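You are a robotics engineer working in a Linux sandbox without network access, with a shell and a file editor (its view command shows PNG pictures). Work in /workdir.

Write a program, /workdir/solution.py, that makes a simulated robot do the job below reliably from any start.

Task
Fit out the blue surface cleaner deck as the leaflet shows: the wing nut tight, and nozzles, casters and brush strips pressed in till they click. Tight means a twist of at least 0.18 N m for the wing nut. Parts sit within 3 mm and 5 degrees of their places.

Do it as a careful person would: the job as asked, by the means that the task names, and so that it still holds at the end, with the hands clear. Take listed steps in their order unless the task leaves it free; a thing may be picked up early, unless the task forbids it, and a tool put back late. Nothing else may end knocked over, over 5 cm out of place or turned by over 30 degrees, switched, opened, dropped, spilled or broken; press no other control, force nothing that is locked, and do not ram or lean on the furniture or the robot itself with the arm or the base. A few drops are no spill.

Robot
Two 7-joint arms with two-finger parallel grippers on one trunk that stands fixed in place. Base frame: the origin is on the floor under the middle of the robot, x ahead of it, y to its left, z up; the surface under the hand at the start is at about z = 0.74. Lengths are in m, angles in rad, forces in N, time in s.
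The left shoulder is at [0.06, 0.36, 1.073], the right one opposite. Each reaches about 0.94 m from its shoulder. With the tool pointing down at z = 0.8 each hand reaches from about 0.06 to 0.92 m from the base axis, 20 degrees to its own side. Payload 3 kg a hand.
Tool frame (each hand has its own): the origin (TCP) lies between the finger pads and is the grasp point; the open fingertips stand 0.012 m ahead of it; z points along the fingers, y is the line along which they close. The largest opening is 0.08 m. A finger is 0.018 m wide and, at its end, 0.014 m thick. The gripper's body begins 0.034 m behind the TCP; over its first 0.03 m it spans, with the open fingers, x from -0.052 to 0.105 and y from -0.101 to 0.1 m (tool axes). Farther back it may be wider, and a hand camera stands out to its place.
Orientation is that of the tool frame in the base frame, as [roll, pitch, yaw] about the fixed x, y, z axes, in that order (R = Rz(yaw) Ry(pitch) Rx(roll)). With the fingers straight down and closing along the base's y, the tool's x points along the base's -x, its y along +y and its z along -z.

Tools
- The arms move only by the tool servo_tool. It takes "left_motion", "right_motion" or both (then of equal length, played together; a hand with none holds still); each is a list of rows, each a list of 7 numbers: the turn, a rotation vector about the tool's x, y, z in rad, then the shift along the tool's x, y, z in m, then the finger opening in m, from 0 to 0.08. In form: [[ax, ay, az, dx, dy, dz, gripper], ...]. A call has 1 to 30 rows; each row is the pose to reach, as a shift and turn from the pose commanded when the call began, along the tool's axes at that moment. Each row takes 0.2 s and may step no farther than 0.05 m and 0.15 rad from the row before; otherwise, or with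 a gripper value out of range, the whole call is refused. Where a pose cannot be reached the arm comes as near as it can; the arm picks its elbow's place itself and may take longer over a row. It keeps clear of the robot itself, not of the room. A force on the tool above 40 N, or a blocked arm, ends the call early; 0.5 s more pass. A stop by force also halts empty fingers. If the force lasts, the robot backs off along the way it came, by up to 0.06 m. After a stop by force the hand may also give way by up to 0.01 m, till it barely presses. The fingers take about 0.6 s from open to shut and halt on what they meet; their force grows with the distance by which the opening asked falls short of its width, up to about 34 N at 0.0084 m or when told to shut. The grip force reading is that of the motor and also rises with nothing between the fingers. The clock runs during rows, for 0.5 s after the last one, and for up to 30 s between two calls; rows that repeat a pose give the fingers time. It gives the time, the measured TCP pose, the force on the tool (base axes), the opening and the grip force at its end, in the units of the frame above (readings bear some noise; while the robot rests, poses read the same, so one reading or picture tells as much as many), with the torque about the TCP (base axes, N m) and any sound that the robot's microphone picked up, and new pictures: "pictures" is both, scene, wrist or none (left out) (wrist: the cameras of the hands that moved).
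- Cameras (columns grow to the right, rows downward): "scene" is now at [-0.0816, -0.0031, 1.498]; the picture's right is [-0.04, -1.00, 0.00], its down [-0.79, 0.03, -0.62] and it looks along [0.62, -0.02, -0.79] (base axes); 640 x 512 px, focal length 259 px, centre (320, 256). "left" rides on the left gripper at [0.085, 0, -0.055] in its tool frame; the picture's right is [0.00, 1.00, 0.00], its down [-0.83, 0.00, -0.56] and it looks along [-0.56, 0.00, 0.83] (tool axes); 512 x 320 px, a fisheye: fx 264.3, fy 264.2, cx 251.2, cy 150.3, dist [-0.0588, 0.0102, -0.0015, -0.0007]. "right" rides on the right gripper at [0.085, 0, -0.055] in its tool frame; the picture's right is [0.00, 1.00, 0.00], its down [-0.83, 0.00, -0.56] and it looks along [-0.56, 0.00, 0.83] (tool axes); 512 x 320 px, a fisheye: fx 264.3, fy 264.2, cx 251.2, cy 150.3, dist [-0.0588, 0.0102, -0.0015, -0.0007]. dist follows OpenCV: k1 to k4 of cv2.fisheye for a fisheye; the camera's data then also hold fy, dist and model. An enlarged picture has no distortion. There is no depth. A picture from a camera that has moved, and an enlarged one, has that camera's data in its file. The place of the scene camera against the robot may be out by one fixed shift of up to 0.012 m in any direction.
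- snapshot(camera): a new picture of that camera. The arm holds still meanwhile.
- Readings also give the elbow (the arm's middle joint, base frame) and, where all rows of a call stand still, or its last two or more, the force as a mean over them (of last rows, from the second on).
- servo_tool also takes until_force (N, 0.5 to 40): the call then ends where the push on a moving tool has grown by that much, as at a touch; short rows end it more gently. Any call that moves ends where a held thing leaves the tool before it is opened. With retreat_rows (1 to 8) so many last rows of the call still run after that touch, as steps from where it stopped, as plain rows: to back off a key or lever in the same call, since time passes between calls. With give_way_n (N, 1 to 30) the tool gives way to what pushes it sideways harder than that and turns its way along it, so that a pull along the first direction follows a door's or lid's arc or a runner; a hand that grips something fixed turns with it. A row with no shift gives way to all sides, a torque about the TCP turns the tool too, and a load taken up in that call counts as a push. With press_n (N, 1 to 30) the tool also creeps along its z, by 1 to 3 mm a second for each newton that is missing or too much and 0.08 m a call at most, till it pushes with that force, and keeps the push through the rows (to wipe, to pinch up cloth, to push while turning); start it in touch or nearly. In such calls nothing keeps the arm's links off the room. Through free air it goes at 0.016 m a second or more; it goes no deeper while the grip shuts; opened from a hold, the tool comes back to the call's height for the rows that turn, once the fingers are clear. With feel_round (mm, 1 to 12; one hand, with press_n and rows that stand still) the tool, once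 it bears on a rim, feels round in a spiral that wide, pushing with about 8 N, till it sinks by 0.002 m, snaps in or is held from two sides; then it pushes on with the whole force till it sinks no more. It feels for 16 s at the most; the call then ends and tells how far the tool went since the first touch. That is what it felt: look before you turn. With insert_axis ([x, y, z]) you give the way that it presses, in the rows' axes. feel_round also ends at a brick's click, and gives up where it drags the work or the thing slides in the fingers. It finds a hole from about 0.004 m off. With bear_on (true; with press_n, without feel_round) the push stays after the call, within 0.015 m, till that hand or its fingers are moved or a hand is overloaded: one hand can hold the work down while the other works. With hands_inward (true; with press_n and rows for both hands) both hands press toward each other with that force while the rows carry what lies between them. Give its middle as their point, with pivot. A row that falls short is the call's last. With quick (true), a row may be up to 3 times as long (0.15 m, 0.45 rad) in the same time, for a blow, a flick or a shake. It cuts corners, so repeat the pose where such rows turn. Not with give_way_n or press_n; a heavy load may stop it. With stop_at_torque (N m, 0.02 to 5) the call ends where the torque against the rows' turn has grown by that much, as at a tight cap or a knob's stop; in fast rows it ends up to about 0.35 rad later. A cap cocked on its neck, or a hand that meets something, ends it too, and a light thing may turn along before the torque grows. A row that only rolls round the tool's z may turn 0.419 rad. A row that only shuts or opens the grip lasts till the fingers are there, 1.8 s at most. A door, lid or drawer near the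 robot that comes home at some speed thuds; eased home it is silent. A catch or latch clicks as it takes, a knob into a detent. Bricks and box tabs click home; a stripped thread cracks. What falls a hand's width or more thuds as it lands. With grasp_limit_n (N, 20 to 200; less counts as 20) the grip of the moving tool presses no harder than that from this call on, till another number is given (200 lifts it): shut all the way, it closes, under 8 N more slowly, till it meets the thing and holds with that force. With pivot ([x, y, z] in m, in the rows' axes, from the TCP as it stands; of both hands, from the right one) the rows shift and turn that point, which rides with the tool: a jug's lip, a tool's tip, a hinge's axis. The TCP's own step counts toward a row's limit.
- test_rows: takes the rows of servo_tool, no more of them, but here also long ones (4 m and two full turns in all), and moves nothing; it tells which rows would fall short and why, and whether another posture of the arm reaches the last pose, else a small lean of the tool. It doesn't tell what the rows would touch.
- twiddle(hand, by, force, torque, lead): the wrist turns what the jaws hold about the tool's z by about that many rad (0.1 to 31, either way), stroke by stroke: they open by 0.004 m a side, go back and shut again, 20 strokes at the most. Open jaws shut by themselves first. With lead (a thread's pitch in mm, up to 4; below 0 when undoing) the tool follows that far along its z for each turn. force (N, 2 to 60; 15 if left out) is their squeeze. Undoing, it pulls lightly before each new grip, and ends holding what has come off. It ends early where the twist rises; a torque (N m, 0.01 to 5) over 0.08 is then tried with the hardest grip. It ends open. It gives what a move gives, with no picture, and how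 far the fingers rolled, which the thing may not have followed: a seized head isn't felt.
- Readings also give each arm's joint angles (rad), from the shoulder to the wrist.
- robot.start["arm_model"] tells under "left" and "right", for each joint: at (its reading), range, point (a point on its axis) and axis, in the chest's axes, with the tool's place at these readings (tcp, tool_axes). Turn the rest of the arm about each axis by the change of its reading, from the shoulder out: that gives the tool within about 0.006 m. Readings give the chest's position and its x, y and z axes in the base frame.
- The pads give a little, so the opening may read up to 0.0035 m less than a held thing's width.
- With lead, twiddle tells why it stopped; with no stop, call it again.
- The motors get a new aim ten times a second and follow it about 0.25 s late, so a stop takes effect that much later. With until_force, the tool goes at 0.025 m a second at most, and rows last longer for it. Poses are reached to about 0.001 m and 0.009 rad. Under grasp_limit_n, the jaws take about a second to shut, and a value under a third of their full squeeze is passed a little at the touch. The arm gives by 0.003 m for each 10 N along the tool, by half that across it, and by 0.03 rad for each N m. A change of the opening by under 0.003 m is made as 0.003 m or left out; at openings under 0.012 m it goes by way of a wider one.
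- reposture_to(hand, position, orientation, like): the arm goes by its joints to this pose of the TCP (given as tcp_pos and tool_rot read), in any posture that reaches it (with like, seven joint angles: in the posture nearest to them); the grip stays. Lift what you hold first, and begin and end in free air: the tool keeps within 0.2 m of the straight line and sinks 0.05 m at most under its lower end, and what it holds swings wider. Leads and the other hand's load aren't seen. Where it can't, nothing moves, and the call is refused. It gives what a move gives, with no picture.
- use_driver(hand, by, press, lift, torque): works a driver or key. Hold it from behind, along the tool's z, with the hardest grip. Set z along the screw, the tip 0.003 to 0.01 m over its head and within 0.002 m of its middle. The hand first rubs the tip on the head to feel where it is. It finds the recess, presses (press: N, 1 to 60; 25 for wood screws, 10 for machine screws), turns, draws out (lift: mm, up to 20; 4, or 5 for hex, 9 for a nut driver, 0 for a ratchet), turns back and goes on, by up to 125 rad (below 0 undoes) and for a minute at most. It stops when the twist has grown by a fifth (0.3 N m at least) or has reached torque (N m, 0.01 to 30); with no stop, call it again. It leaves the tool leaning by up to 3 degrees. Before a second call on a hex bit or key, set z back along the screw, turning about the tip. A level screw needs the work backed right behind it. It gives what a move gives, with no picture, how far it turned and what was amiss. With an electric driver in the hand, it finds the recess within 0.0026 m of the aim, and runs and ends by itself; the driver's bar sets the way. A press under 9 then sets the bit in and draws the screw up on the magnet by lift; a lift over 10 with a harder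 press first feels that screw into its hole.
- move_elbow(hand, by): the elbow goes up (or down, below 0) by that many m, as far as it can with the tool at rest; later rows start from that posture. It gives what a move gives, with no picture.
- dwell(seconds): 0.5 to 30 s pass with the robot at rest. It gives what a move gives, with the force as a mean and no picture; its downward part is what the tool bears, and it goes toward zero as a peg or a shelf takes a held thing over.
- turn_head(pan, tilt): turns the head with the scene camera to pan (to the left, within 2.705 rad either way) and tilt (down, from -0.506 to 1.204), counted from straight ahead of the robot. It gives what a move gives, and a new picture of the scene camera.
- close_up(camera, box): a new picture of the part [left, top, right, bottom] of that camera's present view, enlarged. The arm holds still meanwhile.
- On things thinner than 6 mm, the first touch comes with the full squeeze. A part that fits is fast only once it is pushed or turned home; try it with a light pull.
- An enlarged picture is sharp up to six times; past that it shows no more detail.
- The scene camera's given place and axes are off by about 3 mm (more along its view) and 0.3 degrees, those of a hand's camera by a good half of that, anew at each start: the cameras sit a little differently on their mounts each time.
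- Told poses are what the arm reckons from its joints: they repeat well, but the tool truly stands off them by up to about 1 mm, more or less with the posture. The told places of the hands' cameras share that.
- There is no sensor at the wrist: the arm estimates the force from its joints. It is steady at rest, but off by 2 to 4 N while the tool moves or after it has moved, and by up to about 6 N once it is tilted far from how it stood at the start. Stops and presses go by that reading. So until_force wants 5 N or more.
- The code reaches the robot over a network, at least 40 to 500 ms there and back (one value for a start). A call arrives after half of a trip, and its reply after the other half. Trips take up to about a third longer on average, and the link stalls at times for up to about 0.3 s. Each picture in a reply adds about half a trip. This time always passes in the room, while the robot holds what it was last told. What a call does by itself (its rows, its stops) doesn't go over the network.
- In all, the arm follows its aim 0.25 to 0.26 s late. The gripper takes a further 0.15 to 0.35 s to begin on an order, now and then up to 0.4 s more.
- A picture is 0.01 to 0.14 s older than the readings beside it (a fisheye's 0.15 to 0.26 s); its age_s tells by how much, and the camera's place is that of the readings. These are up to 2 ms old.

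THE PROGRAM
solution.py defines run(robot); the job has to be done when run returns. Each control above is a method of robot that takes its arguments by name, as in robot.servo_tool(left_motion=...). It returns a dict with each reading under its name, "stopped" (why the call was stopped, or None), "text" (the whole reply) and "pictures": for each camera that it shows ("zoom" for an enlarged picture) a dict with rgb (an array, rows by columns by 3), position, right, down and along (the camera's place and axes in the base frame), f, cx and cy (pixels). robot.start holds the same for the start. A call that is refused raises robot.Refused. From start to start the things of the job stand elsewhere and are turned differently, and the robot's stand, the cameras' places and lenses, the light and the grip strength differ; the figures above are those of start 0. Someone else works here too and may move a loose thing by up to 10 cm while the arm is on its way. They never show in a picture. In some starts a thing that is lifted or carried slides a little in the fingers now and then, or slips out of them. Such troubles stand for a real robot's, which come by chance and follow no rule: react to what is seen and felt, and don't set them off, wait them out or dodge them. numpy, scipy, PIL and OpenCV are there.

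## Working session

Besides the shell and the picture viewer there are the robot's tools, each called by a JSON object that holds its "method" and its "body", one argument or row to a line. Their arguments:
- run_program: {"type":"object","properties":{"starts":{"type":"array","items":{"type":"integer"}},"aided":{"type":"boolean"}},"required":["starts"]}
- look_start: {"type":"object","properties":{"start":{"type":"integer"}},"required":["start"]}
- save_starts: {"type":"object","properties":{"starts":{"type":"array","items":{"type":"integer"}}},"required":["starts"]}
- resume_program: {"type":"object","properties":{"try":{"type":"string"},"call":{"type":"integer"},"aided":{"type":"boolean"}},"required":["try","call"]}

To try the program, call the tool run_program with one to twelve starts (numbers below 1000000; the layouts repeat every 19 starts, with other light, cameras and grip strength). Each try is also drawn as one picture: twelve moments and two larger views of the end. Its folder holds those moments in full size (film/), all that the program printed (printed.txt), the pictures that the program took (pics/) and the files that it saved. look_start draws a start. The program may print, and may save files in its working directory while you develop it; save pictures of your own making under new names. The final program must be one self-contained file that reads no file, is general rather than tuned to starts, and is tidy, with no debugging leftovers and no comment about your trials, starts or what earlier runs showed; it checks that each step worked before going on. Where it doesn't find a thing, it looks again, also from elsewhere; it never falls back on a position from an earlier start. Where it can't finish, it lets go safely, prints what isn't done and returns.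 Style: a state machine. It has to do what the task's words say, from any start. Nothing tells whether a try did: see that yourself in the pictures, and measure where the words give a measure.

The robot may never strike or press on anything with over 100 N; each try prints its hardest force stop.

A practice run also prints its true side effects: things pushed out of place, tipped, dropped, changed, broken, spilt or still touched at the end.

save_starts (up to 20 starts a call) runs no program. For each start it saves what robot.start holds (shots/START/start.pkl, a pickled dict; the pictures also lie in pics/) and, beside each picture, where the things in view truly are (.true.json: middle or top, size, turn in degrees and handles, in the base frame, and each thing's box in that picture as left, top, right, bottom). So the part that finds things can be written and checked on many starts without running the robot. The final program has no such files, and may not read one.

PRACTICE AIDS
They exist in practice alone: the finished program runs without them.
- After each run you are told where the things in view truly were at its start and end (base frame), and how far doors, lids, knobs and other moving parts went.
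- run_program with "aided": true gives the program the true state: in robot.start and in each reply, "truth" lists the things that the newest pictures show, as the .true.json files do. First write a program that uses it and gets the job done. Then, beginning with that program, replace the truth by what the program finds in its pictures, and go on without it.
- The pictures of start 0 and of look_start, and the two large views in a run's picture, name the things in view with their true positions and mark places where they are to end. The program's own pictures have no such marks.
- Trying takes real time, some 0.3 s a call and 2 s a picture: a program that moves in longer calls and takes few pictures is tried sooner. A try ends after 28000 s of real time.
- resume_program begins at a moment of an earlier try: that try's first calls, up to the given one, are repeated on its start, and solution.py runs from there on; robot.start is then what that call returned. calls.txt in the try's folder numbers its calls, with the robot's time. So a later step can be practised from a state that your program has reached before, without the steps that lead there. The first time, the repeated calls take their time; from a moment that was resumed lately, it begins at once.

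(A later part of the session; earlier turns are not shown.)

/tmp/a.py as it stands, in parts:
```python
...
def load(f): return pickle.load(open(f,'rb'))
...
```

View /workdir/v/a.png

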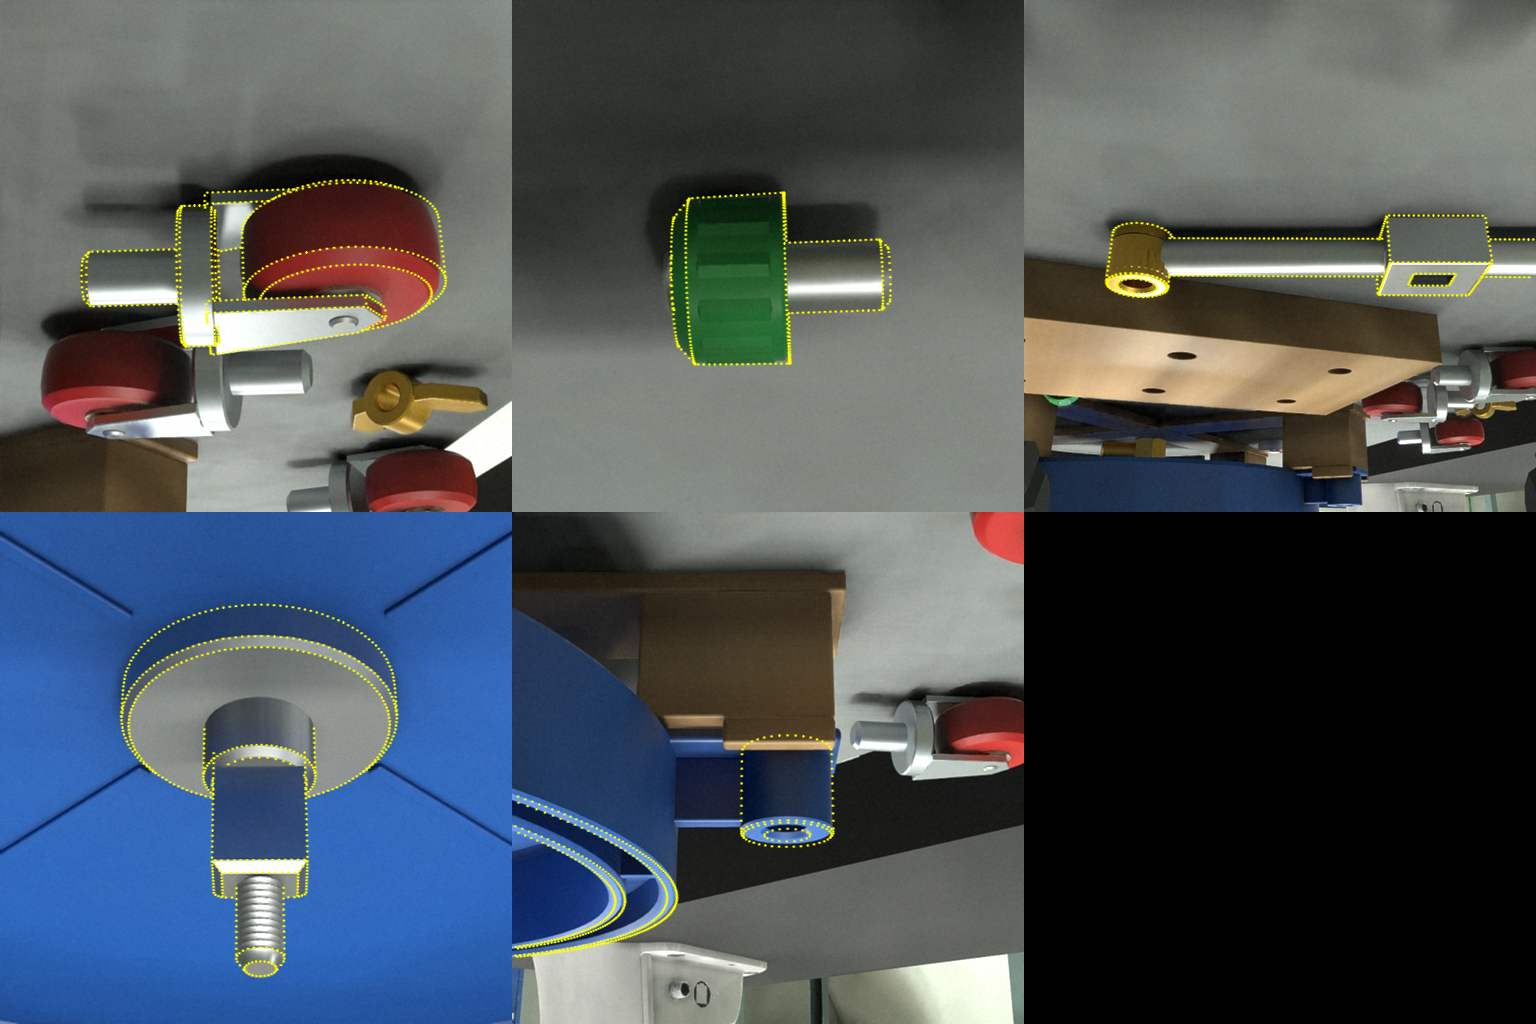

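```bash
cd /workdir; ls; ls dev runs; wc -l dev/*.py; cat dev/p1_geom.py
```

```text
dev
mont.py
pics
runs
shots
solution.py
start0
v
dev:
base0.py
dbg.py
meas.py
p1_geom.py
p2_shapes.py
p3_fit.py
rect.py

runs:
002_start12
003_start12
004_start12
005_start17
006_start16
007_start16
008_start12
009_start100
009_start101
009_start102
009_start103
009_start104
009_start105
010_start12
   48 dev/base0.py
   14 dev/dbg.py
   23 dev/meas.py
  223 dev/p1_geom.py
  122 dev/p2_shapes.py
  129 dev/p3_fit.py
   20 dev/rect.py
  579 total
"""Fits out the surface cleaner deck as its leaflet shows.

Order: bearing, spray bar, wing nut, two nozzles, four casters, four brush strips.
Things are found by colour and placed by fitting their shapes to the edges in
enlarged hand camera pictures.  A planner picks grips that clear the bench, and
stands lying parts upright by passing them from one hand to the other.  The job
itself is the state machine in the class Job at the end of the file.

Lengths are in m, except in the drawings of the shapes, which are in mm.
"""
import cv2
import numpy as np
from scipy.spatial import ConvexHull, cKDTree
from scipy.spatial.transform import Rotation

MM = 0.001
DEG = np.pi / 180
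X, Y, Z = np.eye(3)
HANDS = ("right", "left")
OTHER = {"left": "right", "right": "left"}


# ---------------------------------------------------------------- poses

def frame(rot=None, pos=(0, 0, 0)):
    pose = np.eye(4)
    if rot is not None:
        pose[:3, :3] = rot
    pose[:3, 3] = pos
    return pose


def shift(x=0.0, y=0.0, z=0.0):
    return frame(None, (x, y, z))


def turn(axis, angle):
    return frame(cv2.Rodrigues(np.asarray(axis, float) * angle)[0])


def turn_about(point, rotvec):
    rot = cv2.Rodrigues(np.asarray(rotvec, float))[0]
    return frame(rot, point - rot @ point)


def inverse(pose):
    out = np.zeros_like(pose)
    rot = np.swapaxes(pose[..., :3, :3], -1, -2)
    out[..., :3, :3] = rot
    out[..., :3, 3] = -(rot @ pose[..., :3, 3:])[..., 0]
    out[..., 3, 3] = 1
    return out


def carry(pose, points):
    return np.asarray(points) @ pose[:3, :3].T + pose[:3, 3]


def rotvec_of(pose):
    return Rotation.from_matrix(pose[..., :3, :3]).as_rotvec()


def yaw_of(pose):
    return np.arctan2(pose[1, 0], pose[0, 0])


def norm(v):
    return np.linalg.norm(v, axis=-1)


def unit(v):
    v = np.asarray(v, float)
    return v / np.maximum(norm(v), 1e-12)[..., None]


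def heading(angle):
    return np.array([np.cos(angle), np.sin(angle), 0.0])


def angle_between(a, b):
    return np.arccos(np.clip(np.sum(unit(a) * unit(b), axis=-1), -1, 1))


def swing(a, b):
    """The shortest turn that takes direction a to direction b."""
    axis = np.cross(a, b)
    if norm(axis) < 1e-9:
        axis = np.cross(a, X if abs(a[0]) < 0.9 else Y)
    return turn(unit(axis), angle_between(a, b))


def gap_between(a, b):
    """Distance and angle between two poses."""
    return norm(a[:3, 3] - b[:3, 3]), norm(rotvec_of(inverse(a) @ b))


def blend(a, b, share):
    pose = a @ turn(rotvec_of(inverse(a) @ b), share)
    pose[:3, 3] = a[:3, 3] + share * (b[:3, 3] - a[:3, 3])
    return pose


def thin_out(points, spacing):
    """One of the points for each cube of that size."""
    return points[np.unique(np.floor(points / spacing).astype(int), axis=0, return_index=True)[1]]


DOWN = frame(np.diag([-1.0, 1.0, -1.0]))


# ---------------------------------------------------------------- shapes

def lathe(profile, sides=36):
    """Corners of a turned solid about z; the profile lists (radius, z)."""
    angles = (np.arange(sides) + 0.5) * 2 * np.pi / sides
    return np.array([[r * np.cos(a), r * np.sin(a), z] for r, z in profile for a in angles])


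def cuboid(xs, ys, zs):
    return np.array([[x, y, z] for x in xs for y in ys for z in zs], float)


def plate(outline, ys):
    """Corners of a flat solid; the outline lists (x, z)."""
    return np.array([[x, y, z] for x, z in outline for y in ys], float)


def line(start, end, normal, dark=(0, 0, 0)):
    """A straight edge on a face with that normal; dark points to its darker side, where that is known."""
    return [np.array([start, end, normal, dark], float)]


def arc(radius, z, normal=(0, 1), dark=(0, 0), span=(0, 2 * np.pi), pieces=36):
    """An edge round z; normal and dark are given as (outward, upward)."""
    angles = np.linspace(*span, pieces + 1)
    lines = []
    for a, b in zip(angles, angles[1:]):
        axes = np.array([heading((a + b) / 2), Z])
        lines += line(radius * heading(a) + z * Z, radius * heading(b) + z * Z, normal @ axes, dark @ axes)
    return lines


def moved(pose, lines):
    return [np.vstack([carry(pose, rows[:2]), rows[2:] @ pose[:3, :3].T]) for rows in lines]


class Solid:
    """A convex piece of a thing.  Only drawn pieces give edges to fit."""

    def __init__(self, corners, colour="grey", drawn=True, hides=True):
        self.hull = ConvexHull(np.asarray(corners, float) * MM)
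        self.corners = self.hull.points[self.hull.vertices]
        self.planes = np.unique(np.round(self.hull.equations, 7), axis=0)
        self.colour, self.drawn, self.hides = colour, drawn, hides

    def holds(self, points, depth):
        return (points @ self.planes[:, :3].T + self.planes[:, 3]).max(axis=1) < -depth

    def edges(self):
        hull = self.hull
        for i, neighbours in enumerate(hull.neighbors):
            for k, j in enumerate(neighbours):
                a, b = hull.equations[i, :3], hull.equations[j, :3]
                if i < j and a @ b < 0.9999:
                    p, q = hull.points[np.delete(hull.simplices[i], k)]
                    yield p, q, a, b

    def skin(self, spacing):
        points = []
        for a, b, c in self.hull.points[self.hull.simplices]:
            n = int(max(norm(b - a), norm(c - a), norm(c - b)) / spacing) + 1
            i, j = np.nonzero(np.add.outer(np.arange(n + 1), np.arange(n + 1)) <= n)
            points.append(a + np.outer(i / n, b - a) + np.outer(j / n, c - a))
        return np.concatenate(points)

    def blocks(self, points, eye):
        """Which points this solid hides from the eye."""
        height = points @ self.planes[:, :3].T + self.planes[:, 3] + 0.15 * MM
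        climb = (eye @ self.planes[:, :3].T + self.planes[:, 3]) - height
        with np.errstate(divide="ignore", invalid="ignore"):
            crossing = -height / climb
        enter = np.where(climb < 0, crossing, 0).max(axis=1)
        leave = np.where(climb > 0, crossing, 1).min(axis=1)
        return np.maximum(enter, 0) < np.minimum(leave, 1)


class Shape:
    """A rigid thing: convex solids, further lines that show on it, and a cloud of surface points."""

    def __init__(self, solids, lines=(), step=1.0, spacing=2.5, bulk=None):
        self.solids = solids
        edges = [(p, q, a, b, np.zeros(3), a @ b < 0.93) for s in solids if s.drawn for p, q, a, b in s.edges()]
        edges += [(p * MM, q * MM, n, n, dark, True) for p, q, n, dark in lines]
        rows = []
        for p, q, a, b, dark, crease in edges:
            count = max(1, round(norm(q - p) / (step * MM)))
            for share in (np.arange(count) + 0.5) / count:
                rows.append([*(p + share * (q - p)), *unit(q - p), *a, *b, *dark, crease, norm(q - p) / count])
        rows = np.array(rows).reshape(-1, 17)
        for solid in solids:
            if solid.hides:
                rows = rows[~solid.holds(rows[:, :3], 0.2 * MM)]
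        self.points, self.along, self.face_a, self.face_b, self.dark = np.split(rows[:, :15], 5, axis=1)
        self.crease, self.weight = rows[:, 15] > 0, rows[:, 16] / (step * MM)
        bulk = bulk or solids
        self.corners = np.concatenate([s.corners for s in bulk])
        self.cloud = thin_out(np.concatenate([s.skin(spacing * MM * 0.7) for s in bulk]), spacing * MM)
        self.centre = (self.corners.min(axis=0) + self.corners.max(axis=0)) / 2
        self.radius = norm(self.corners - self.centre).max()

    def hidden(self, points, eye):
        blocked = np.zeros(len(points), bool)
        for solid in self.solids:
            if solid.hides:
                blocked |= solid.blocks(points, eye)
        return blocked

    def visible(self, eye):
        """Numbers of the edge samples that show from an eye in the shape's own frame."""
        sight = eye - self.points
        a, b = np.sum(sight * self.face_a, axis=1) > 0, np.sum(sight * self.face_b, axis=1) > 0
        shown = np.nonzero((a != b) | (a & self.crease))[0]
        return shown[~self.hidden(self.points[shown], eye)]
```

```bash
cd /workdir; cat dev/p2_shapes.py dev/p3_fit.py
```

```text
# ---------------------------------------------------------------- the parts, as they sit when fitted (z up)

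ALONG_X, ALONG_Y = turn(Y, np.pi / 2), turn(X, np.pi / 2)
STRIP_RADIUS, STRIP_HALF = 128, 43.9 * DEG


def bearing_shape():
    lines = [edge for r in (8.8, 10.3, 13.7) for edge in arc(r, 9) + arc(r, 0, (0, -1))]
    return Shape([Solid(lathe([(15.4, 0), (16, 0.6), (16, 8.4), (15.4, 9)]))], lines)


def bar_shape():
    solids = [Solid(cuboid((-15, 15), (-13, 13), (0, 18))),
              Solid(carry(shift(z=9) @ ALONG_X, lathe([(5.5, -85), (5.5, 85)], 24)))]
    lines = []
    for side in (-1, 1):
        solids.append(Solid(lathe([(9.5, 0), (9.5, 17.6), (9.1, 18)]) + [92 * side, 0, 0], "brass"))
        lines += moved(shift(92 * side), arc(6.1, 18, pieces=24))
        for z, normal in ((18, Z), (0, -Z)):
            lines += line((-6.5, 4.6 * side, z), (6.5, 4.6 * side, z), normal)
            lines += line((6.5 * side, -4.6, z), (6.5 * side, 4.6, z), normal)
    return Shape(solids, lines, step=1.5)


def nut_shape():
    wing = np.array([(6, 1.5), (12.2, 2.5), (20, 13), (19.1, 20), (13.3, 20), (6, 9.6)])
    solids = [Solid(plate(wing * [side, 1], (-2.2, 2.2)), "brass") for side in (-1, 1)]
    hub = Solid(lathe([(7, 0), (7.5, 0.5), (7.5, 10.5), (7, 11)]), "brass")
    return Shape([hub] + solids, arc(4.2, 11, pieces=18) + arc(4.2, 0, (0, -1), pieces=18), step=0.7, spacing=2)


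def nozzle_shape():
    return Shape([Solid(lathe([(9.8, 0), (10.5, 0.8), (10.6, 12), (8.6, 14)]), "green"),
                  Solid(lathe([(3, -13), (4, -12), (4, 0.5)], 24)),
                  Solid(lathe([(4, 13), (4, 14.4), (3.4, 15)], 24))], step=0.7, spacing=2)


def caster_shape():
    hub = shift(5, 0, 29) @ ALONG_Y
    cheek = [(-10, 5), (10, 5), (11, 32), (5, 36), (-1, 32)]
    return Shape([Solid(carry(hub, lathe([(15.5, -7), (18, -4.5), (18, 4.5), (15.5, 7)], 48)), "red"),
                  Solid(lathe([(12.4, 0), (13, 0.6), (13, 5.4), (12.4, 6)])),
                  Solid(lathe([(3.8, -18), (4.8, -17), (4.8, 0.5)], 24)),
                  Solid(plate(cheek, (8, 10))), Solid(plate(cheek, (-10, -8)))])


def strip_shape():
    """The origin is the centre of its curve, at the level of its foot; its middle lies on +x."""
    span, inner, outer = (-STRIP_HALF, STRIP_HALF), STRIP_RADIUS - 4, STRIP_RADIUS + 4
    angles = np.linspace(*span, 13)
    solids, lines = [], []
    for radii, zs in (((inner, outer), (0, 18)), ((inner + 1.5, outer - 1.5), (18, 36))):
        for ends in zip(angles, angles[1:]):
            corners = [r * heading(a) + z * Z for r in radii for a in ends for z in zs]
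            solids.append(Solid(corners, "black", drawn=False, hides=False))
    for radius, side in ((inner, -1), (outer, 1)):
        lines += arc(radius, 0.3, (side, 0), (0, 1), span, 60)
    for side in (-1, 1):
        way, normal = heading(side * STRIP_HALF), heading(side * (STRIP_HALF + np.pi / 2))
        lines += line(inner * way + 0.3 * Z, outer * way + 0.3 * Z, normal, Z)
        for radius in (inner, outer):
            lines += line(radius * way + Z, radius * way + 17 * Z, Z)
    return Shape(solids, lines, step=2, spacing=3)


# ---------------------------------------------------------------- the deck and what stands round it

RIM, SOCKET_TOP, SOCKET_RADIUS, DECK_FLOOR = 81, 66, 164.3, 45
LUGS = [turn(Z, a * DEG) for a in (45, 135, 225, 315)]


def rim_lines():
    return [edge for r in (119.5, 122.5, 133.6, 136.2) for edge in arc(r, RIM, pieces=180)]


def socket_solid(pose):
    return Solid(carry(pose, lathe([(11.8, 43), (11.8, SOCKET_TOP - 0.5), (11.3, SOCKET_TOP)])))


def spindle_solids():
    return [Solid(lathe([(19, DECK_FLOOR), (19, 50), (18, 51)])),
            Solid(lathe([(7.5, 50), (7.5, 58.7), (6.2, 60)])),
            Solid(np.vstack([cuboid((-6, 6), (-4, 4), (59, 75.7)), cuboid((-4.7, 4.7), (-2.7, 2.7), (77,))])),
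            Solid(lathe([(3, 76), (3, 87.6), (2, 89)], 24))]


def deck_shape():
    """The origin is on the bench under the spindle; x is the long side of the spindle's key."""
    lugs = [lug @ shift(SOCKET_RADIUS) for lug in LUGS]
    solids = [socket_solid(lug) for lug in lugs]
    solids.append(Solid(lathe([(136, 42), (136, RIM - 1)], 48), drawn=False))
    lines = rim_lines() + [edge for lug in lugs for edge in moved(lug, arc(6.6, SOCKET_TOP, pieces=18))]
    bulk = solids[:4] + spindle_solids() + [Solid(lathe([(137, 42), (137, DECK_FLOOR)], 72))]
    for a in np.arange(72) * 5 * DEG:
        bulk.append(Solid([r * heading(a + d) + z * Z for r in (118, 137) for d in (0, 5 * DEG) for z in (42, RIM)]))
    for lug in LUGS:
        bulk += [Solid(carry(lug, cuboid(*box))) for box in (((123, 177), (-18, 18), (0, 45)),
                                                            ((0, 180), (-21, 21), (0, 4)),
                                                            ((135, 155), (-3, 3), (45, 63)))]
    return Shape(solids, lines, step=4, spacing=4, bulk=bulk)


BLOCK_HOLES = [(x, y) for x in (-30, 30) for y in (-68, 0, 68)]


def block_shape():
    holes = [edge for x, y in BLOCK_HOLES for edge in moved(shift(x, y), arc(5.3, 22, dark=(-1, 0), pieces=12))]
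    return Shape([Solid(cuboid((-60, 60), (-100, 100), (0, 22)), "wood")], holes, step=4, spacing=4)


def leaflet_shape():
    """The origin is the middle of the panel's foot; it leans back along x."""
    panel = Solid(plate([(0, 2), (3, 0), (152, 263), (149, 265)], (-210, 210)), "white")
    prop = Solid(plate([(0, 0), (190, 0), (95, 160)], (-210, 210)), drawn=False, hides=False)
    return Shape([panel], step=8, spacing=8, bulk=[panel, prop])


SHAPES = {"bearing": bearing_shape(), "bar": bar_shape(), "nut": nut_shape(), "nozzle": nozzle_shape(),
          "caster": caster_shape(), "strip": strip_shape(), "block": block_shape(), "deck": deck_shape(),
          "leaflet": leaflet_shape(), "spindle": Shape(spindle_solids(), step=0.8)}


# ---------------------------------------------------------------- pictures

def camera_pose(picture):
    axes = np.array([picture["right"], picture["down"], picture["along"]], float).T
    return frame(Rotation.from_matrix(axes).as_matrix(), picture["position"])


class View:
    """A picture without distortion, with its camera's pose and the things that hide parts of it."""

    def __init__(self, picture, pose, screens=()):
        self.rgb = np.asarray(picture["rgb"])
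        self.f = picture["f"]
        self.middle = np.array([picture["cx"], picture["cy"]]) - 0.5
        self.size = np.array(self.rgb.shape[1::-1])
        self.pose, self.eye = pose, pose[:3, 3]
        self.screens = list(screens)
        self.slopes, self.masks = {}, None

    def project(self, points):
        local = (np.asarray(points) - self.eye) @ self.pose[:3, :3]
        return self.middle + self.f * local[..., :2] / np.maximum(local[..., 2:], 1e-3)

    def on_level(self, pixels, z):
        """Where the rays through these pixels meet a level plane."""
        flat = (np.asarray(pixels, float) - self.middle) / self.f
        rays = np.concatenate([flat, np.ones_like(flat[..., :1])], axis=-1) @ self.pose[:3, :3].T
        return self.eye + rays * ((z - self.eye[2]) / np.minimum(rays[..., 2:], -1e-3))

    def shows(self, points, border=2):
        pixels = self.project(points)
        shown = np.all((pixels >= border) & (pixels <= self.size - 1 - border), axis=-1)
        for shape, pose in self.screens:
            back = inverse(pose)
            shown[shown] = ~shape.hidden(carry(back, points[shown]), carry(back, self.eye))
        return shown

    def slope(self, blur):
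        """The picture's slopes along its columns and rows, at about that blur."""
        level = int(np.clip(round(2 * np.log2(max(blur, 0.7))), -1, 7))
        if level not in self.slopes:
            sigma = 2 ** (level / 2)
            soft = cv2.GaussianBlur(self.rgb.astype(np.float32), (0, 0), sigma)
            gain = np.hypot(sigma, 1.0) * 2.5 / 8
            self.slopes[level] = [cv2.Sobel(soft, cv2.CV_32F, *d) * gain for d in ((1, 0), (0, 1))]
        return self.slopes[level]


def sample(image, pixels):
    pixels = pixels.astype(np.float32)
    return cv2.remap(image, pixels[..., 0], pixels[..., 1], cv2.INTER_LINEAR, borderMode=cv2.BORDER_REPLICATE)


class Match:
    """The picture's edges next to the edges of a shape at a pose."""

    def __init__(self, shape, pose, view, reach):
        shown = shape.visible(carry(inverse(pose), view.eye))
        self.whole = shape.weight[shown].sum()
        shown = shown[view.shows(carry(pose, shape.points[shown]))]
        self.view, self.local, self.share = view, shape.points[shown], shape.weight[shown]
        self.scale = view.f / max(norm(carry(pose, shape.centre) - view.eye), 0.02)
        points = carry(pose, self.local)
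        pixels = view.project(points)
        along, dark = (view.project(points + way[shown] @ pose[:3, :3].T * 1e-4) - pixels
                       for way in (shape.along, shape.dark))
        along = unit(along)
        self.across = along[:, ::-1] * [1, -1]
        self.span = max(reach * self.scale, 2.0)
        self.edge, self.clear = pixels, np.zeros(len(pixels))
        if len(pixels):
            self.search(pixels, along, np.sign(np.sum(dark * self.across, axis=1)))

    def search(self, pixels, along, dark_side):
        steps = np.linspace(-1, 1, 21) * self.span
        probes = pixels[:, None] + steps[None, :, None] * self.across[:, None]
        dx, dy = (sample(s, probes) for s in self.view.slope(self.span / 7))
        square, aslant = (dx * d[:, 0, None, None] + dy * d[:, 1, None, None] for d in (self.across, along))
        square, aslant = norm(square) * (square.sum(axis=2) * dark_side[:, None] <= 0), norm(aslant)
        rise = square[:, 1:-1]
        peak = (rise >= square[:, :-2]) & (rise > square[:, 2:]) & (rise > 9) & (rise > 1.6 * aslant[:, 1:-1])
        merit = peak * rise / (rise + 40) * np.exp(-0.5 * (steps[1:-1] / (0.6 * self.span)) ** 2)
        rows, best = np.arange(len(pixels)), merit.argmax(axis=1) + 1
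        before, at, after = (square[rows, best + k] for k in (-1, 0, 1))
        between = np.clip(0.5 * (before - after) / np.minimum(before - 2 * at + after, -1e-6), -0.5, 0.5)
        self.edge = pixels + (steps[best] + between * (steps[1] - steps[0]))[:, None] * self.across
        self.clear = (merit.max(axis=1) > 0) * at / (at + 20)

    def misses(self, pose):
        return np.sum((self.edge - self.view.project(carry(pose, self.local))) * self.across, axis=1)

    def equations(self, pose, centre):
        """Normal equations for a small turn about the centre and a shift."""
        points, rot = carry(pose, self.local), self.view.pose[:3, :3]
        local = (points - self.view.eye) @ rot
        depth = local[:, 2:]
        pull = np.hstack([self.across, -np.sum(self.across * local[:, :2], axis=1, keepdims=True) / depth])
        pull = pull * self.view.f / depth @ rot.T
        rows, miss = np.hstack([np.cross(points - centre, pull), pull]), self.misses(pose)
        weight = self.share * self.clear / (1 + (miss / (0.3 * self.span)) ** 2) ** 2 / (0.5 * self.span) ** 2
        return rows.T @ (rows * weight[:, None]), rows.T @ (miss * weight)


class Fit:
    """A pose fitted to pictures: score is the share of the edges in view that were found, seen the share in view."""

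    def __init__(self, shape, guess, views, leeway, reaches, axes=None):
        """leeway: how far the guess may be out, as three turns and three shifts along these axes."""
        basis = np.kron(np.eye(2), np.eye(3) if axes is None else axes[:3, :3])
        stiffness = basis @ np.diag(1 / np.square(leeway)) @ basis.T
        pose, home = guess, carry(guess, shape.centre)
        for reach in reaches:
            matches = [Match(shape, pose, view, reach * MM) for view in views]
            for _ in range(3):
                centre = carry(pose, shape.centre)
                lhs = stiffness.copy()
                rhs = -stiffness @ np.concatenate([rotvec_of(pose @ inverse(guess)), centre - home])
                for match in matches:
                    a, b = match.equations(pose, centre)
                    lhs, rhs = lhs + a, rhs + b
                step = np.linalg.solve(lhs, rhs)
                pose = shift(*step[3:]) @ turn_about(centre, step[:3]) @ pose
        shown = sum(m.share.sum() for m in matches)
        found = sum((m.share * (m.clear > 0) * (np.abs(m.misses(pose)) < 0.45 * m.span)).sum() for m in matches)
        self.pose, self.matches = pose, matches
        self.score = found / max(shown, 1e-6)
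        self.seen = shown / max(sum(m.whole for m in matches), 1e-6)
```

```bash
cd /workdir; cat dev/meas.py dev/dbg.py dev/base0.py mont.py; cat solution.py
```

```text
def pad(xf=8.9,xb=-8.9,z0=-6.2,t=9.5):
    return line((xf,t,z0+.5),(xf,t,9),X,-Y)+line((xf,2,z0),(xf,t-1,z0),X,-Z)+line((xb,2,z0),(xb,t-3,z0),-Z,X)
def both(L,w):
    return [r*[1,s,1] for r in moved(shift(y=w/2),L) for s in(1,-1)]
def calib(d,h):
    P=[load(f'{d}/{h}_{k}.pkl') for k in 'ab']
    cam=inverse(P[0]['tool'][h])@camera_pose(P[0])
    for p in P:
        lv=np.percentile(p['rgb'].mean(2),6); p['rgb']=np.minimum(p['rgb'],2.2*lv+15)*3
    S=Shape([Solid(cuboid((-9,9),(-1,1),(-6,12)),drawn=False,hides=False)],both(pad(),80),step=0.5)
    f=Fit(S,np.eye(4),[View(p,cam) for p in P],[.003]*3+[.003]*3,(7,4,2,1,.5))
    return inverse(cam)@inverse(f.pose)@cam, f
def rect(V,o,u,v,ur,vr,s,grid=10):
    us=np.arange(ur[0],ur[1],1/s); vs=np.arange(vr[1],vr[0],-1/s)
    U,W=np.meshgrid(us,vs); P=np.array(o)+U[...,None]*np.array(u)/1e3+W[...,None]*np.array(v)/1e3
    im=sample(V.rgb[:,:,::-1],V.project(P)); ov=im.copy()
    us=np.arange(np.ceil(ur[0]/grid)*grid,ur[1],grid); vs=np.arange(np.ceil(vr[0]/grid)*grid,vr[1],grid)
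    for a in us: x=int(round((a-ur[0])*s)); cv2.line(ov,(x,0),(x,im.shape[0]),(0,255,255),1)
    for a in vs: y=int(round((vr[1]-a)*s)); cv2.line(ov,(0,y),(im.shape[1],y),(0,255,255),1)
    im=cv2.addWeighted(im,.7,ov,.3,0)
    for a in us: cv2.putText(im,'%g'%a,(int((a-ur[0])*s)-8,12),0,.36,(0,255,255),1)
    for a in vs: cv2.putText(im,'%g'%a,(0,int((vr[1]-a)*s)+4),0,.36,(0,255,255),1)
    return im
import pickle,sys,glob,time
sys.path[:0]=['/workdir','/workdir/dev']
from mont import mont
def load(f): return pickle.load(open(f,'rb'))
def draw(view,items,scale=1,im=None):
    if im is None:
        im=view.rgb[:,:,::-1].copy()
        if scale!=1: im=cv2.resize(im,None,fx=scale,fy=scale,interpolation=cv2.INTER_CUBIC)
    for k,(shape,pose) in enumerate(items):
        sh=shape.visible(carry(inverse(pose),view.eye)); P=carry(pose,shape.points[sh]); P=P[view.shows(P)]
        for u,v in (view.project(P)+0.5)*scale-0.5:
            cv2.circle(im,(int(round(u*16)),int(round(v*16))),10,[(0,255,255),(255,0,255),(255,255,0)][k%3],-1,cv2.LINE_AA,4)
    return im
np.set_printoptions(precision=4,suppress=True,linewidth=170)
import numpy as np, cv2, pickle, time
from scipy.spatial.transform import Rotation as Rot
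def T(R=None,p=(0,0,0)):
    M=np.eye(4)
    if R is not None: M[:3,:3]=R
    M[:3,3]=p
    return M
def Rz(a): return Rot.from_rotvec([0,0,a]).as_matrix()
def Ry(a): return Rot.from_rotvec([0,a,0]).as_matrix()
def Rx(a): return Rot.from_rotvec([a,0,0]).as_matrix()
DOWN=np.diag([-1.,1,-1])
CAMP=np.array([0.085,0,-0.055]); CAMA=np.array([-0.564,0,0.826])
D=np.radians
class B:
    def __init__(s,robot):
        s.r=robot; s.last=robot.start; s.log=[]; s.grip={h:min(0.08,robot.start[h+'_grip_width']) for h in('left','right')}
    def call(s,name,**k):
        t=time.time(); r=getattr(s.r,name)(**k)
        if 'left_tcp_pos' in r: s.last=r
        if r.get('stopped'): print('STOP',name,r['stopped'])
        return r
    def pose(s,h):
        return T(Rot.from_euler('xyz',s.last[h+'_tool_rot']).as_matrix(),s.last[h+'_tcp_pos'])
    def rows(s,h,G,g,step=0.045,rstep=0.14):
        P=s.pose(h); d=np.linalg.inv(P)@G; rv=Rot.from_matrix(d[:3,:3]).as_rotvec()
        n=int(max(1,np.ceil(np.linalg.norm(d[:3,3])/step),np.ceil(np.linalg.norm(rv)/rstep)))
        return [[*map(float,rv*k/n),*map(float,d[:3,3]*k/n),float(g)] for k in range(1,n+1)]
    def move(s,h,G,g=None,step=0.045,rstep=0.14,hold=1,**k):
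        if g is not None: s.grip[h]=g
        while True:
            rows=s.rows(h,G,s.grip[h],step,rstep)
            rows+=[rows[-1]]*hold
            r=s.call('servo_tool',**{h+'_motion':rows[:30]},**k)
            if len(rows)<=30 or r['stopped']: break
        e=np.linalg.inv(s.pose(h))@G
        if np.linalg.norm(e[:3,3])>0.003: print('short',h,np.round(e[:3,3],4),r['text'].split('\n')[-1][:200])
        return r
    def aim(s,p,dist,yaw=0,tilt=0):
        """tool pose whose camera looks at p; tilt = camera axis from vertical (0 straight down)"""
        R=Rz(yaw)@Ry(D(34.3)-tilt)@DOWN
        return T(R,np.array(p)-R@CAMA*dist-R@CAMP)
    def keep(s,name,r,key):
        p=dict(r['pictures'][key]); p['tool']={h:s.pose(h) for h in('left','right')}; p['truth']=r.get('truth'); p['grip']={h:s.last[h+'_grip_width'] for h in('left','right')}
        pickle.dump(p,open(name+'.pkl','wb')); cv2.imwrite(name+'.png',p['rgb'][:,:,::-1]); return p
    def zoom(s,h,name,half=60,c=(251,150)):
        hh=half*320/512
        return s.keep(name,s.call('close_up',camera=h,box=[int(c[0]-half),int(c[1]-hh),int(c[0]+half),int(c[1]+hh)]),'zoom')
    def snap(s,h,name): return s.keep(name,s.call('snapshot',camera=h),h)
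import sys,cv2,numpy as np
def mont(files,out,cols,scale=1.0,crop=None):
    ims=[]
    for f in files:
        im=cv2.imread(f) if isinstance(f,str) else f
        if crop: im=im[crop[1]:crop[3],crop[0]:crop[2]]
        if scale!=1: im=cv2.resize(im,None,fx=scale,fy=scale,interpolation=cv2.INTER_CUBIC if scale>1 else cv2.INTER_AREA)
        im=im.copy()
        if isinstance(f,str): cv2.putText(im,f[-34:],(3,12),0,0.4,(0,255,255),1)
        ims.append(im)
    h=max(i.shape[0] for i in ims);w=max(i.shape[1] for i in ims)
    rows=(len(ims)+cols-1)//cols
    M=np.zeros((rows*h,cols*w,3),np.uint8)
    for k,i in enumerate(ims): M[k//cols*h:k//cols*h+i.shape[0],k%cols*w:k%cols*w+i.shape[1]]=i
    cv2.imwrite(out,M)
if __name__=='__main__':
    mont(sys.argv[4:],sys.argv[1],int(sys.argv[2]),float(sys.argv[3]))
import numpy as np, cv2, pickle, time
from scipy.spatial.transform import Rotation as Rot
def T(R=None,p=(0,0,0)):
    M=np.eye(4)
    if R is not None: M[:3,:3]=R
    M[:3,3]=p
    return M
def Rz(a): return Rot.from_rotvec([0,0,a]).as_matrix()
def Ry(a): return Rot.from_rotvec([0,a,0]).as_matrix()
def Rx(a): return Rot.from_rotvec([a,0,0]).as_matrix()
DOWN=np.diag([-1.,1,-1])
CAMP=np.array([0.085,0,-0.055]); CAMA=np.array([-0.564,0,0.826])
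D=np.radians
class B:
    def __init__(s,robot):
        s.r=robot; s.last=robot.start; s.log=[]; s.grip={h:min(0.08,robot.start[h+'_grip_width']) for h in('left','right')}
    def call(s,name,**k):
        t=time.time(); r=getattr(s.r,name)(**k)
        if 'left_tcp_pos' in r: s.last=r
        if r.get('stopped'): print('STOP',name,r['stopped'])
        return r
    def pose(s,h):
        return T(Rot.from_euler('xyz',s.last[h+'_tool_rot']).as_matrix(),s.last[h+'_tcp_pos'])
    def rows(s,h,G,g,step=0.045,rstep=0.14):
        P=s.pose(h); d=np.linalg.inv(P)@G; rv=Rot.from_matrix(d[:3,:3]).as_rotvec()
        n=int(max(1,np.ceil(np.linalg.norm(d[:3,3])/step),np.ceil(np.linalg.norm(rv)/rstep)))
        return [[*map(float,rv*k/n),*map(float,d[:3,3]*k/n),float(g)] for k in range(1,n+1)]
    def move(s,h,G,g=None,step=0.045,rstep=0.14,hold=1,**k):
        if g is not None: s.grip[h]=g
        while True:
            rows=s.rows(h,G,s.grip[h],step,rstep)
            rows+=[rows[-1]]*hold
            r=s.call('servo_tool',**{h+'_motion':rows[:30]},**k)
            if len(rows)<=30 or r['stopped']: break
        e=np.linalg.inv(s.pose(h))@G
        if np.linalg.norm(e[:3,3])>0.003: print('short',h,np.round(e[:3,3],4),r['text'].split('\n')[-1][:200])
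        return r
    def aim(s,p,dist,yaw=0,tilt=0):
        """tool pose whose camera looks at p; tilt = camera axis from vertical (0 straight down)"""
        R=Rz(yaw)@Ry(D(34.3)-tilt)@DOWN
        return T(R,np.array(p)-R@CAMA*dist-R@CAMP)
    def keep(s,name,r,key):
        p=dict(r['pictures'][key]); p['tool']={h:s.pose(h) for h in('left','right')}; p['truth']=r.get('truth'); p['grip']={h:s.last[h+'_grip_width'] for h in('left','right')}
        pickle.dump(p,open(name+'.pkl','wb')); cv2.imwrite(name+'.png',p['rgb'][:,:,::-1]); return p
    def zoom(s,h,name,half=60,c=(251,150)):
        hh=half*320/512
        return s.keep(name,s.call('close_up',camera=h,box=[int(c[0]-half),int(c[1]-hh),int(c[0]+half),int(c[1]+hh)]),'zoom')
    def snap(s,h,name): return s.keep(name,s.call('snapshot',camera=h),h)
def run(robot):
    b=B(robot); t0=time.time()
    def box(h,name,bx): return b.keep(name,b.call('close_up',camera=h,box=bx),'zoom')
    for h in('left','right'):
        box(h,h+'_a',[95,195,185,285]); box(h,h+'_b',[317,195,407,285])
    h='right'
    b.move('left',T(DOWN,[0.45,0.45,1.1]))
    def v(name,p,d,yaw,tilt,half):
        G=b.aim(p,d,D(yaw),D(tilt)); P=b.pose(h); U=G.copy(); U[2,3]=max(G[2,3],0.95); P[2,3]=max(P[2,3],0.95)
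        b.move(h,P); b.move(h,U); b.move(h,G); b.zoom(h,name,half)
    v('rim_top',[0.515,-0.195,0.82],0.2,0,0,50)
    v('rim_side',[0.515,-0.195,0.81],0.2,90,55,50)
    v('sock_top',[0.41,-0.18,0.81],0.2,0,0,70)
    v('sock_side',[0.4,-0.185,0.79],0.25,135,70,70)
    v('sock_rad',[0.4,-0.185,0.79],0.25,45,65,70)
    v('bar_hub',[0.491,-0.448,0.75],0.17,20,0,45)
    v('bar_end',[0.491+0.086,-0.448+0.031,0.75],0.17,20,0,45)
    v('bar_side',[0.491+0.043,-0.448+0.016,0.75],0.2,110,65,100)
    v('cast_end',[0.388,-0.351,0.753],0.2,102,65,60)
    v('nut_end',[0.328,-0.258,0.747],0.2,50,65,45)
    v('leaf',[0.83,-0.1,0.85],0.45,70,65,130)
    b.move(h,T(DOWN,[0.45,-0.45,1.1]))
    h='left'
    v('strip_top',[0.544,0.379,0.75],0.25,14,0,110)
    v('strip_side',[0.544,0.365,0.755],0.25,-76,65,110)
    v('strip_end',[0.46,0.375,0.755],0.18,-25,65,50)
    v('bearing',[0.389,-0.02,0.745],0.2,-10,40,45)
```

View /workdir/start0/pics/000_scene.png

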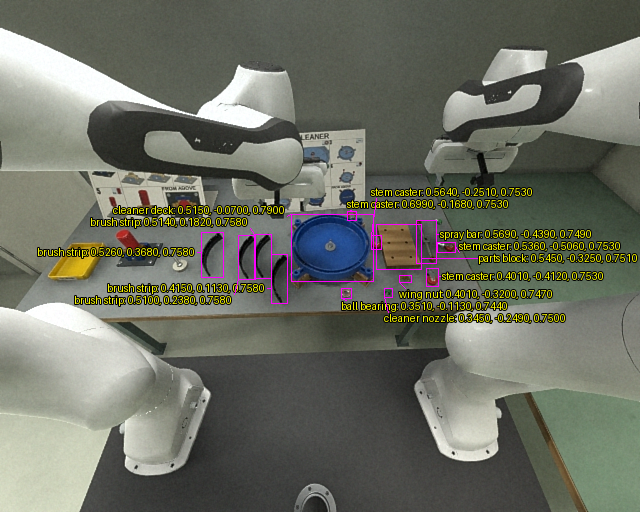

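```bash
cd /workdir; python -c "
import json
for s in (0,):
    import glob
    for f in sorted(glob.glob(f'shots/{s}/pics/*scene*.true.json')):
        d=json.load(open(f))
        print(f,type(d))
        for t in (d if isinstance(d,list) else d.get('things',d)): print(t)
"; ls shots/0 shots/0/pics; ls v | head -50
```

```text
shots/0/pics/000_scene.true.json <class 'dict'>
{'name': 'ball bearing', 'centre': [0.351, -0.113, 0.744], 'size': [0.032, 0.032, 0.009], 'yaw': 126.0, 'tilt': 0, 'foot_top_z': [0.74, 0.749], 'box': [341, 288, 351, 298]}
{'name': 'spray bar', 'centre': [0.569, -0.439, 0.749], 'size': [0.203, 0.026, 0.018], 'yaw': 0.0, 'tilt': 0, 'foot_top_z': [0.74, 0.758], 'box': [416, 220, 436, 263]}
{'name': 'wing nut', 'centre': [0.401, -0.32, 0.747], 'size': [0.04, 0.015, 0.02], 'yaw': -104.0, 'tilt': 90, 'foot_top_z': [0.74, 0.755], 'box': [399, 275, 411, 282]}
{'name': 'cleaner nozzle', 'centre': [0.668, -0.521, 0.75], 'size': [0.021, 0.021, 0.028], 'yaw': 29.0, 'tilt': 90, 'foot_top_z': [0.74, 0.761]}
{'name': 'cleaner nozzle', 'centre': [0.345, -0.249, 0.75], 'size': [0.021, 0.021, 0.028], 'yaw': 151.0, 'tilt': 90, 'foot_top_z': [0.74, 0.761], 'box': [384, 288, 392, 297]}
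{'name': 'stem caster', 'centre': [0.699, -0.168, 0.753], 'size': [0.036, 0.026, 0.065], 'yaw': 82.0, 'tilt': 92, 'foot_top_z': [0.738, 0.767], 'box': [347, 211, 356, 220]}
{'name': 'stem caster', 'centre': [0.401, -0.412, 0.753], 'size': [0.036, 0.026, 0.065], 'yaw': -102.0, 'tilt': 92, 'foot_top_z': [0.738, 0.767], 'box': [426, 268, 438, 286]}
{'name': 'stem caster', 'centre': [0.564, -0.251, 0.753], 'size': [0.036, 0.026, 0.065], 'yaw': -111.0, 'tilt': 92, 'foot_top_z': [0.738, 0.767], 'box': [371, 235, 381, 249]}
{'name': 'stem caster', 'centre': [0.536, -0.506, 0.753], 'size': [0.036, 0.026, 0.065], 'yaw': -33.0, 'tilt': 92, 'foot_top_z': [0.738, 0.767], 'box': [437, 242, 455, 252]}
{'name': 'brush strip', 'centre': [0.415, 0.113, 0.758], 'size': [0.183, 0.042, 0.037], 'yaw': -3.0, 'tilt': 0, 'foot_top_z': [0.74, 0.777], 'box': [271, 254, 287, 303]}
{'name': 'brush strip', 'centre': [0.514, 0.182, 0.758], 'size': [0.183, 0.042, 0.037], 'yaw': -3.0, 'tilt': 0, 'foot_top_z': [0.74, 0.777], 'box': [254, 234, 271, 278]}
{'name': 'brush strip', 'centre': [0.51, 0.238, 0.758], 'size': [0.183, 0.042, 0.037], 'yaw': 0.0, 'tilt': 0, 'foot_top_z': [0.74, 0.777], 'box': [238, 235, 255, 279]}
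{'name': 'brush strip', 'centre': [0.526, 0.368, 0.758], 'size': [0.183, 0.042, 0.037], 'yaw': -3.0, 'tilt': 0, 'foot_top_z': [0.74, 0.777], 'box': [201, 232, 223, 277]}
{'name': 'cleaner deck', 'centre': [0.515, -0.07, 0.79], 'size': [0.274, 0.274, 0.077], 'yaw': -90.0, 'tilt': 0, 'foot_top_z': [0.752, 0.829], 'box': [291, 214, 373, 281]}
{'name': 'parts block', 'centre': [0.545, -0.325, 0.751], 'size': [0.12, 0.2, 0.022], 'yaw': -90.0, 'tilt': 0, 'foot_top_z': [0.74, 0.762], 'box': [376, 224, 421, 269]}
shots/0:
pics
start.pkl

shots/0/pics:
000_left.json
000_left.png
000_left.true.json
000_right.json
000_right.png
000_right.true.json
000_scene.json
000_scene.png
000_scene.true.json
a.png
b.png
```

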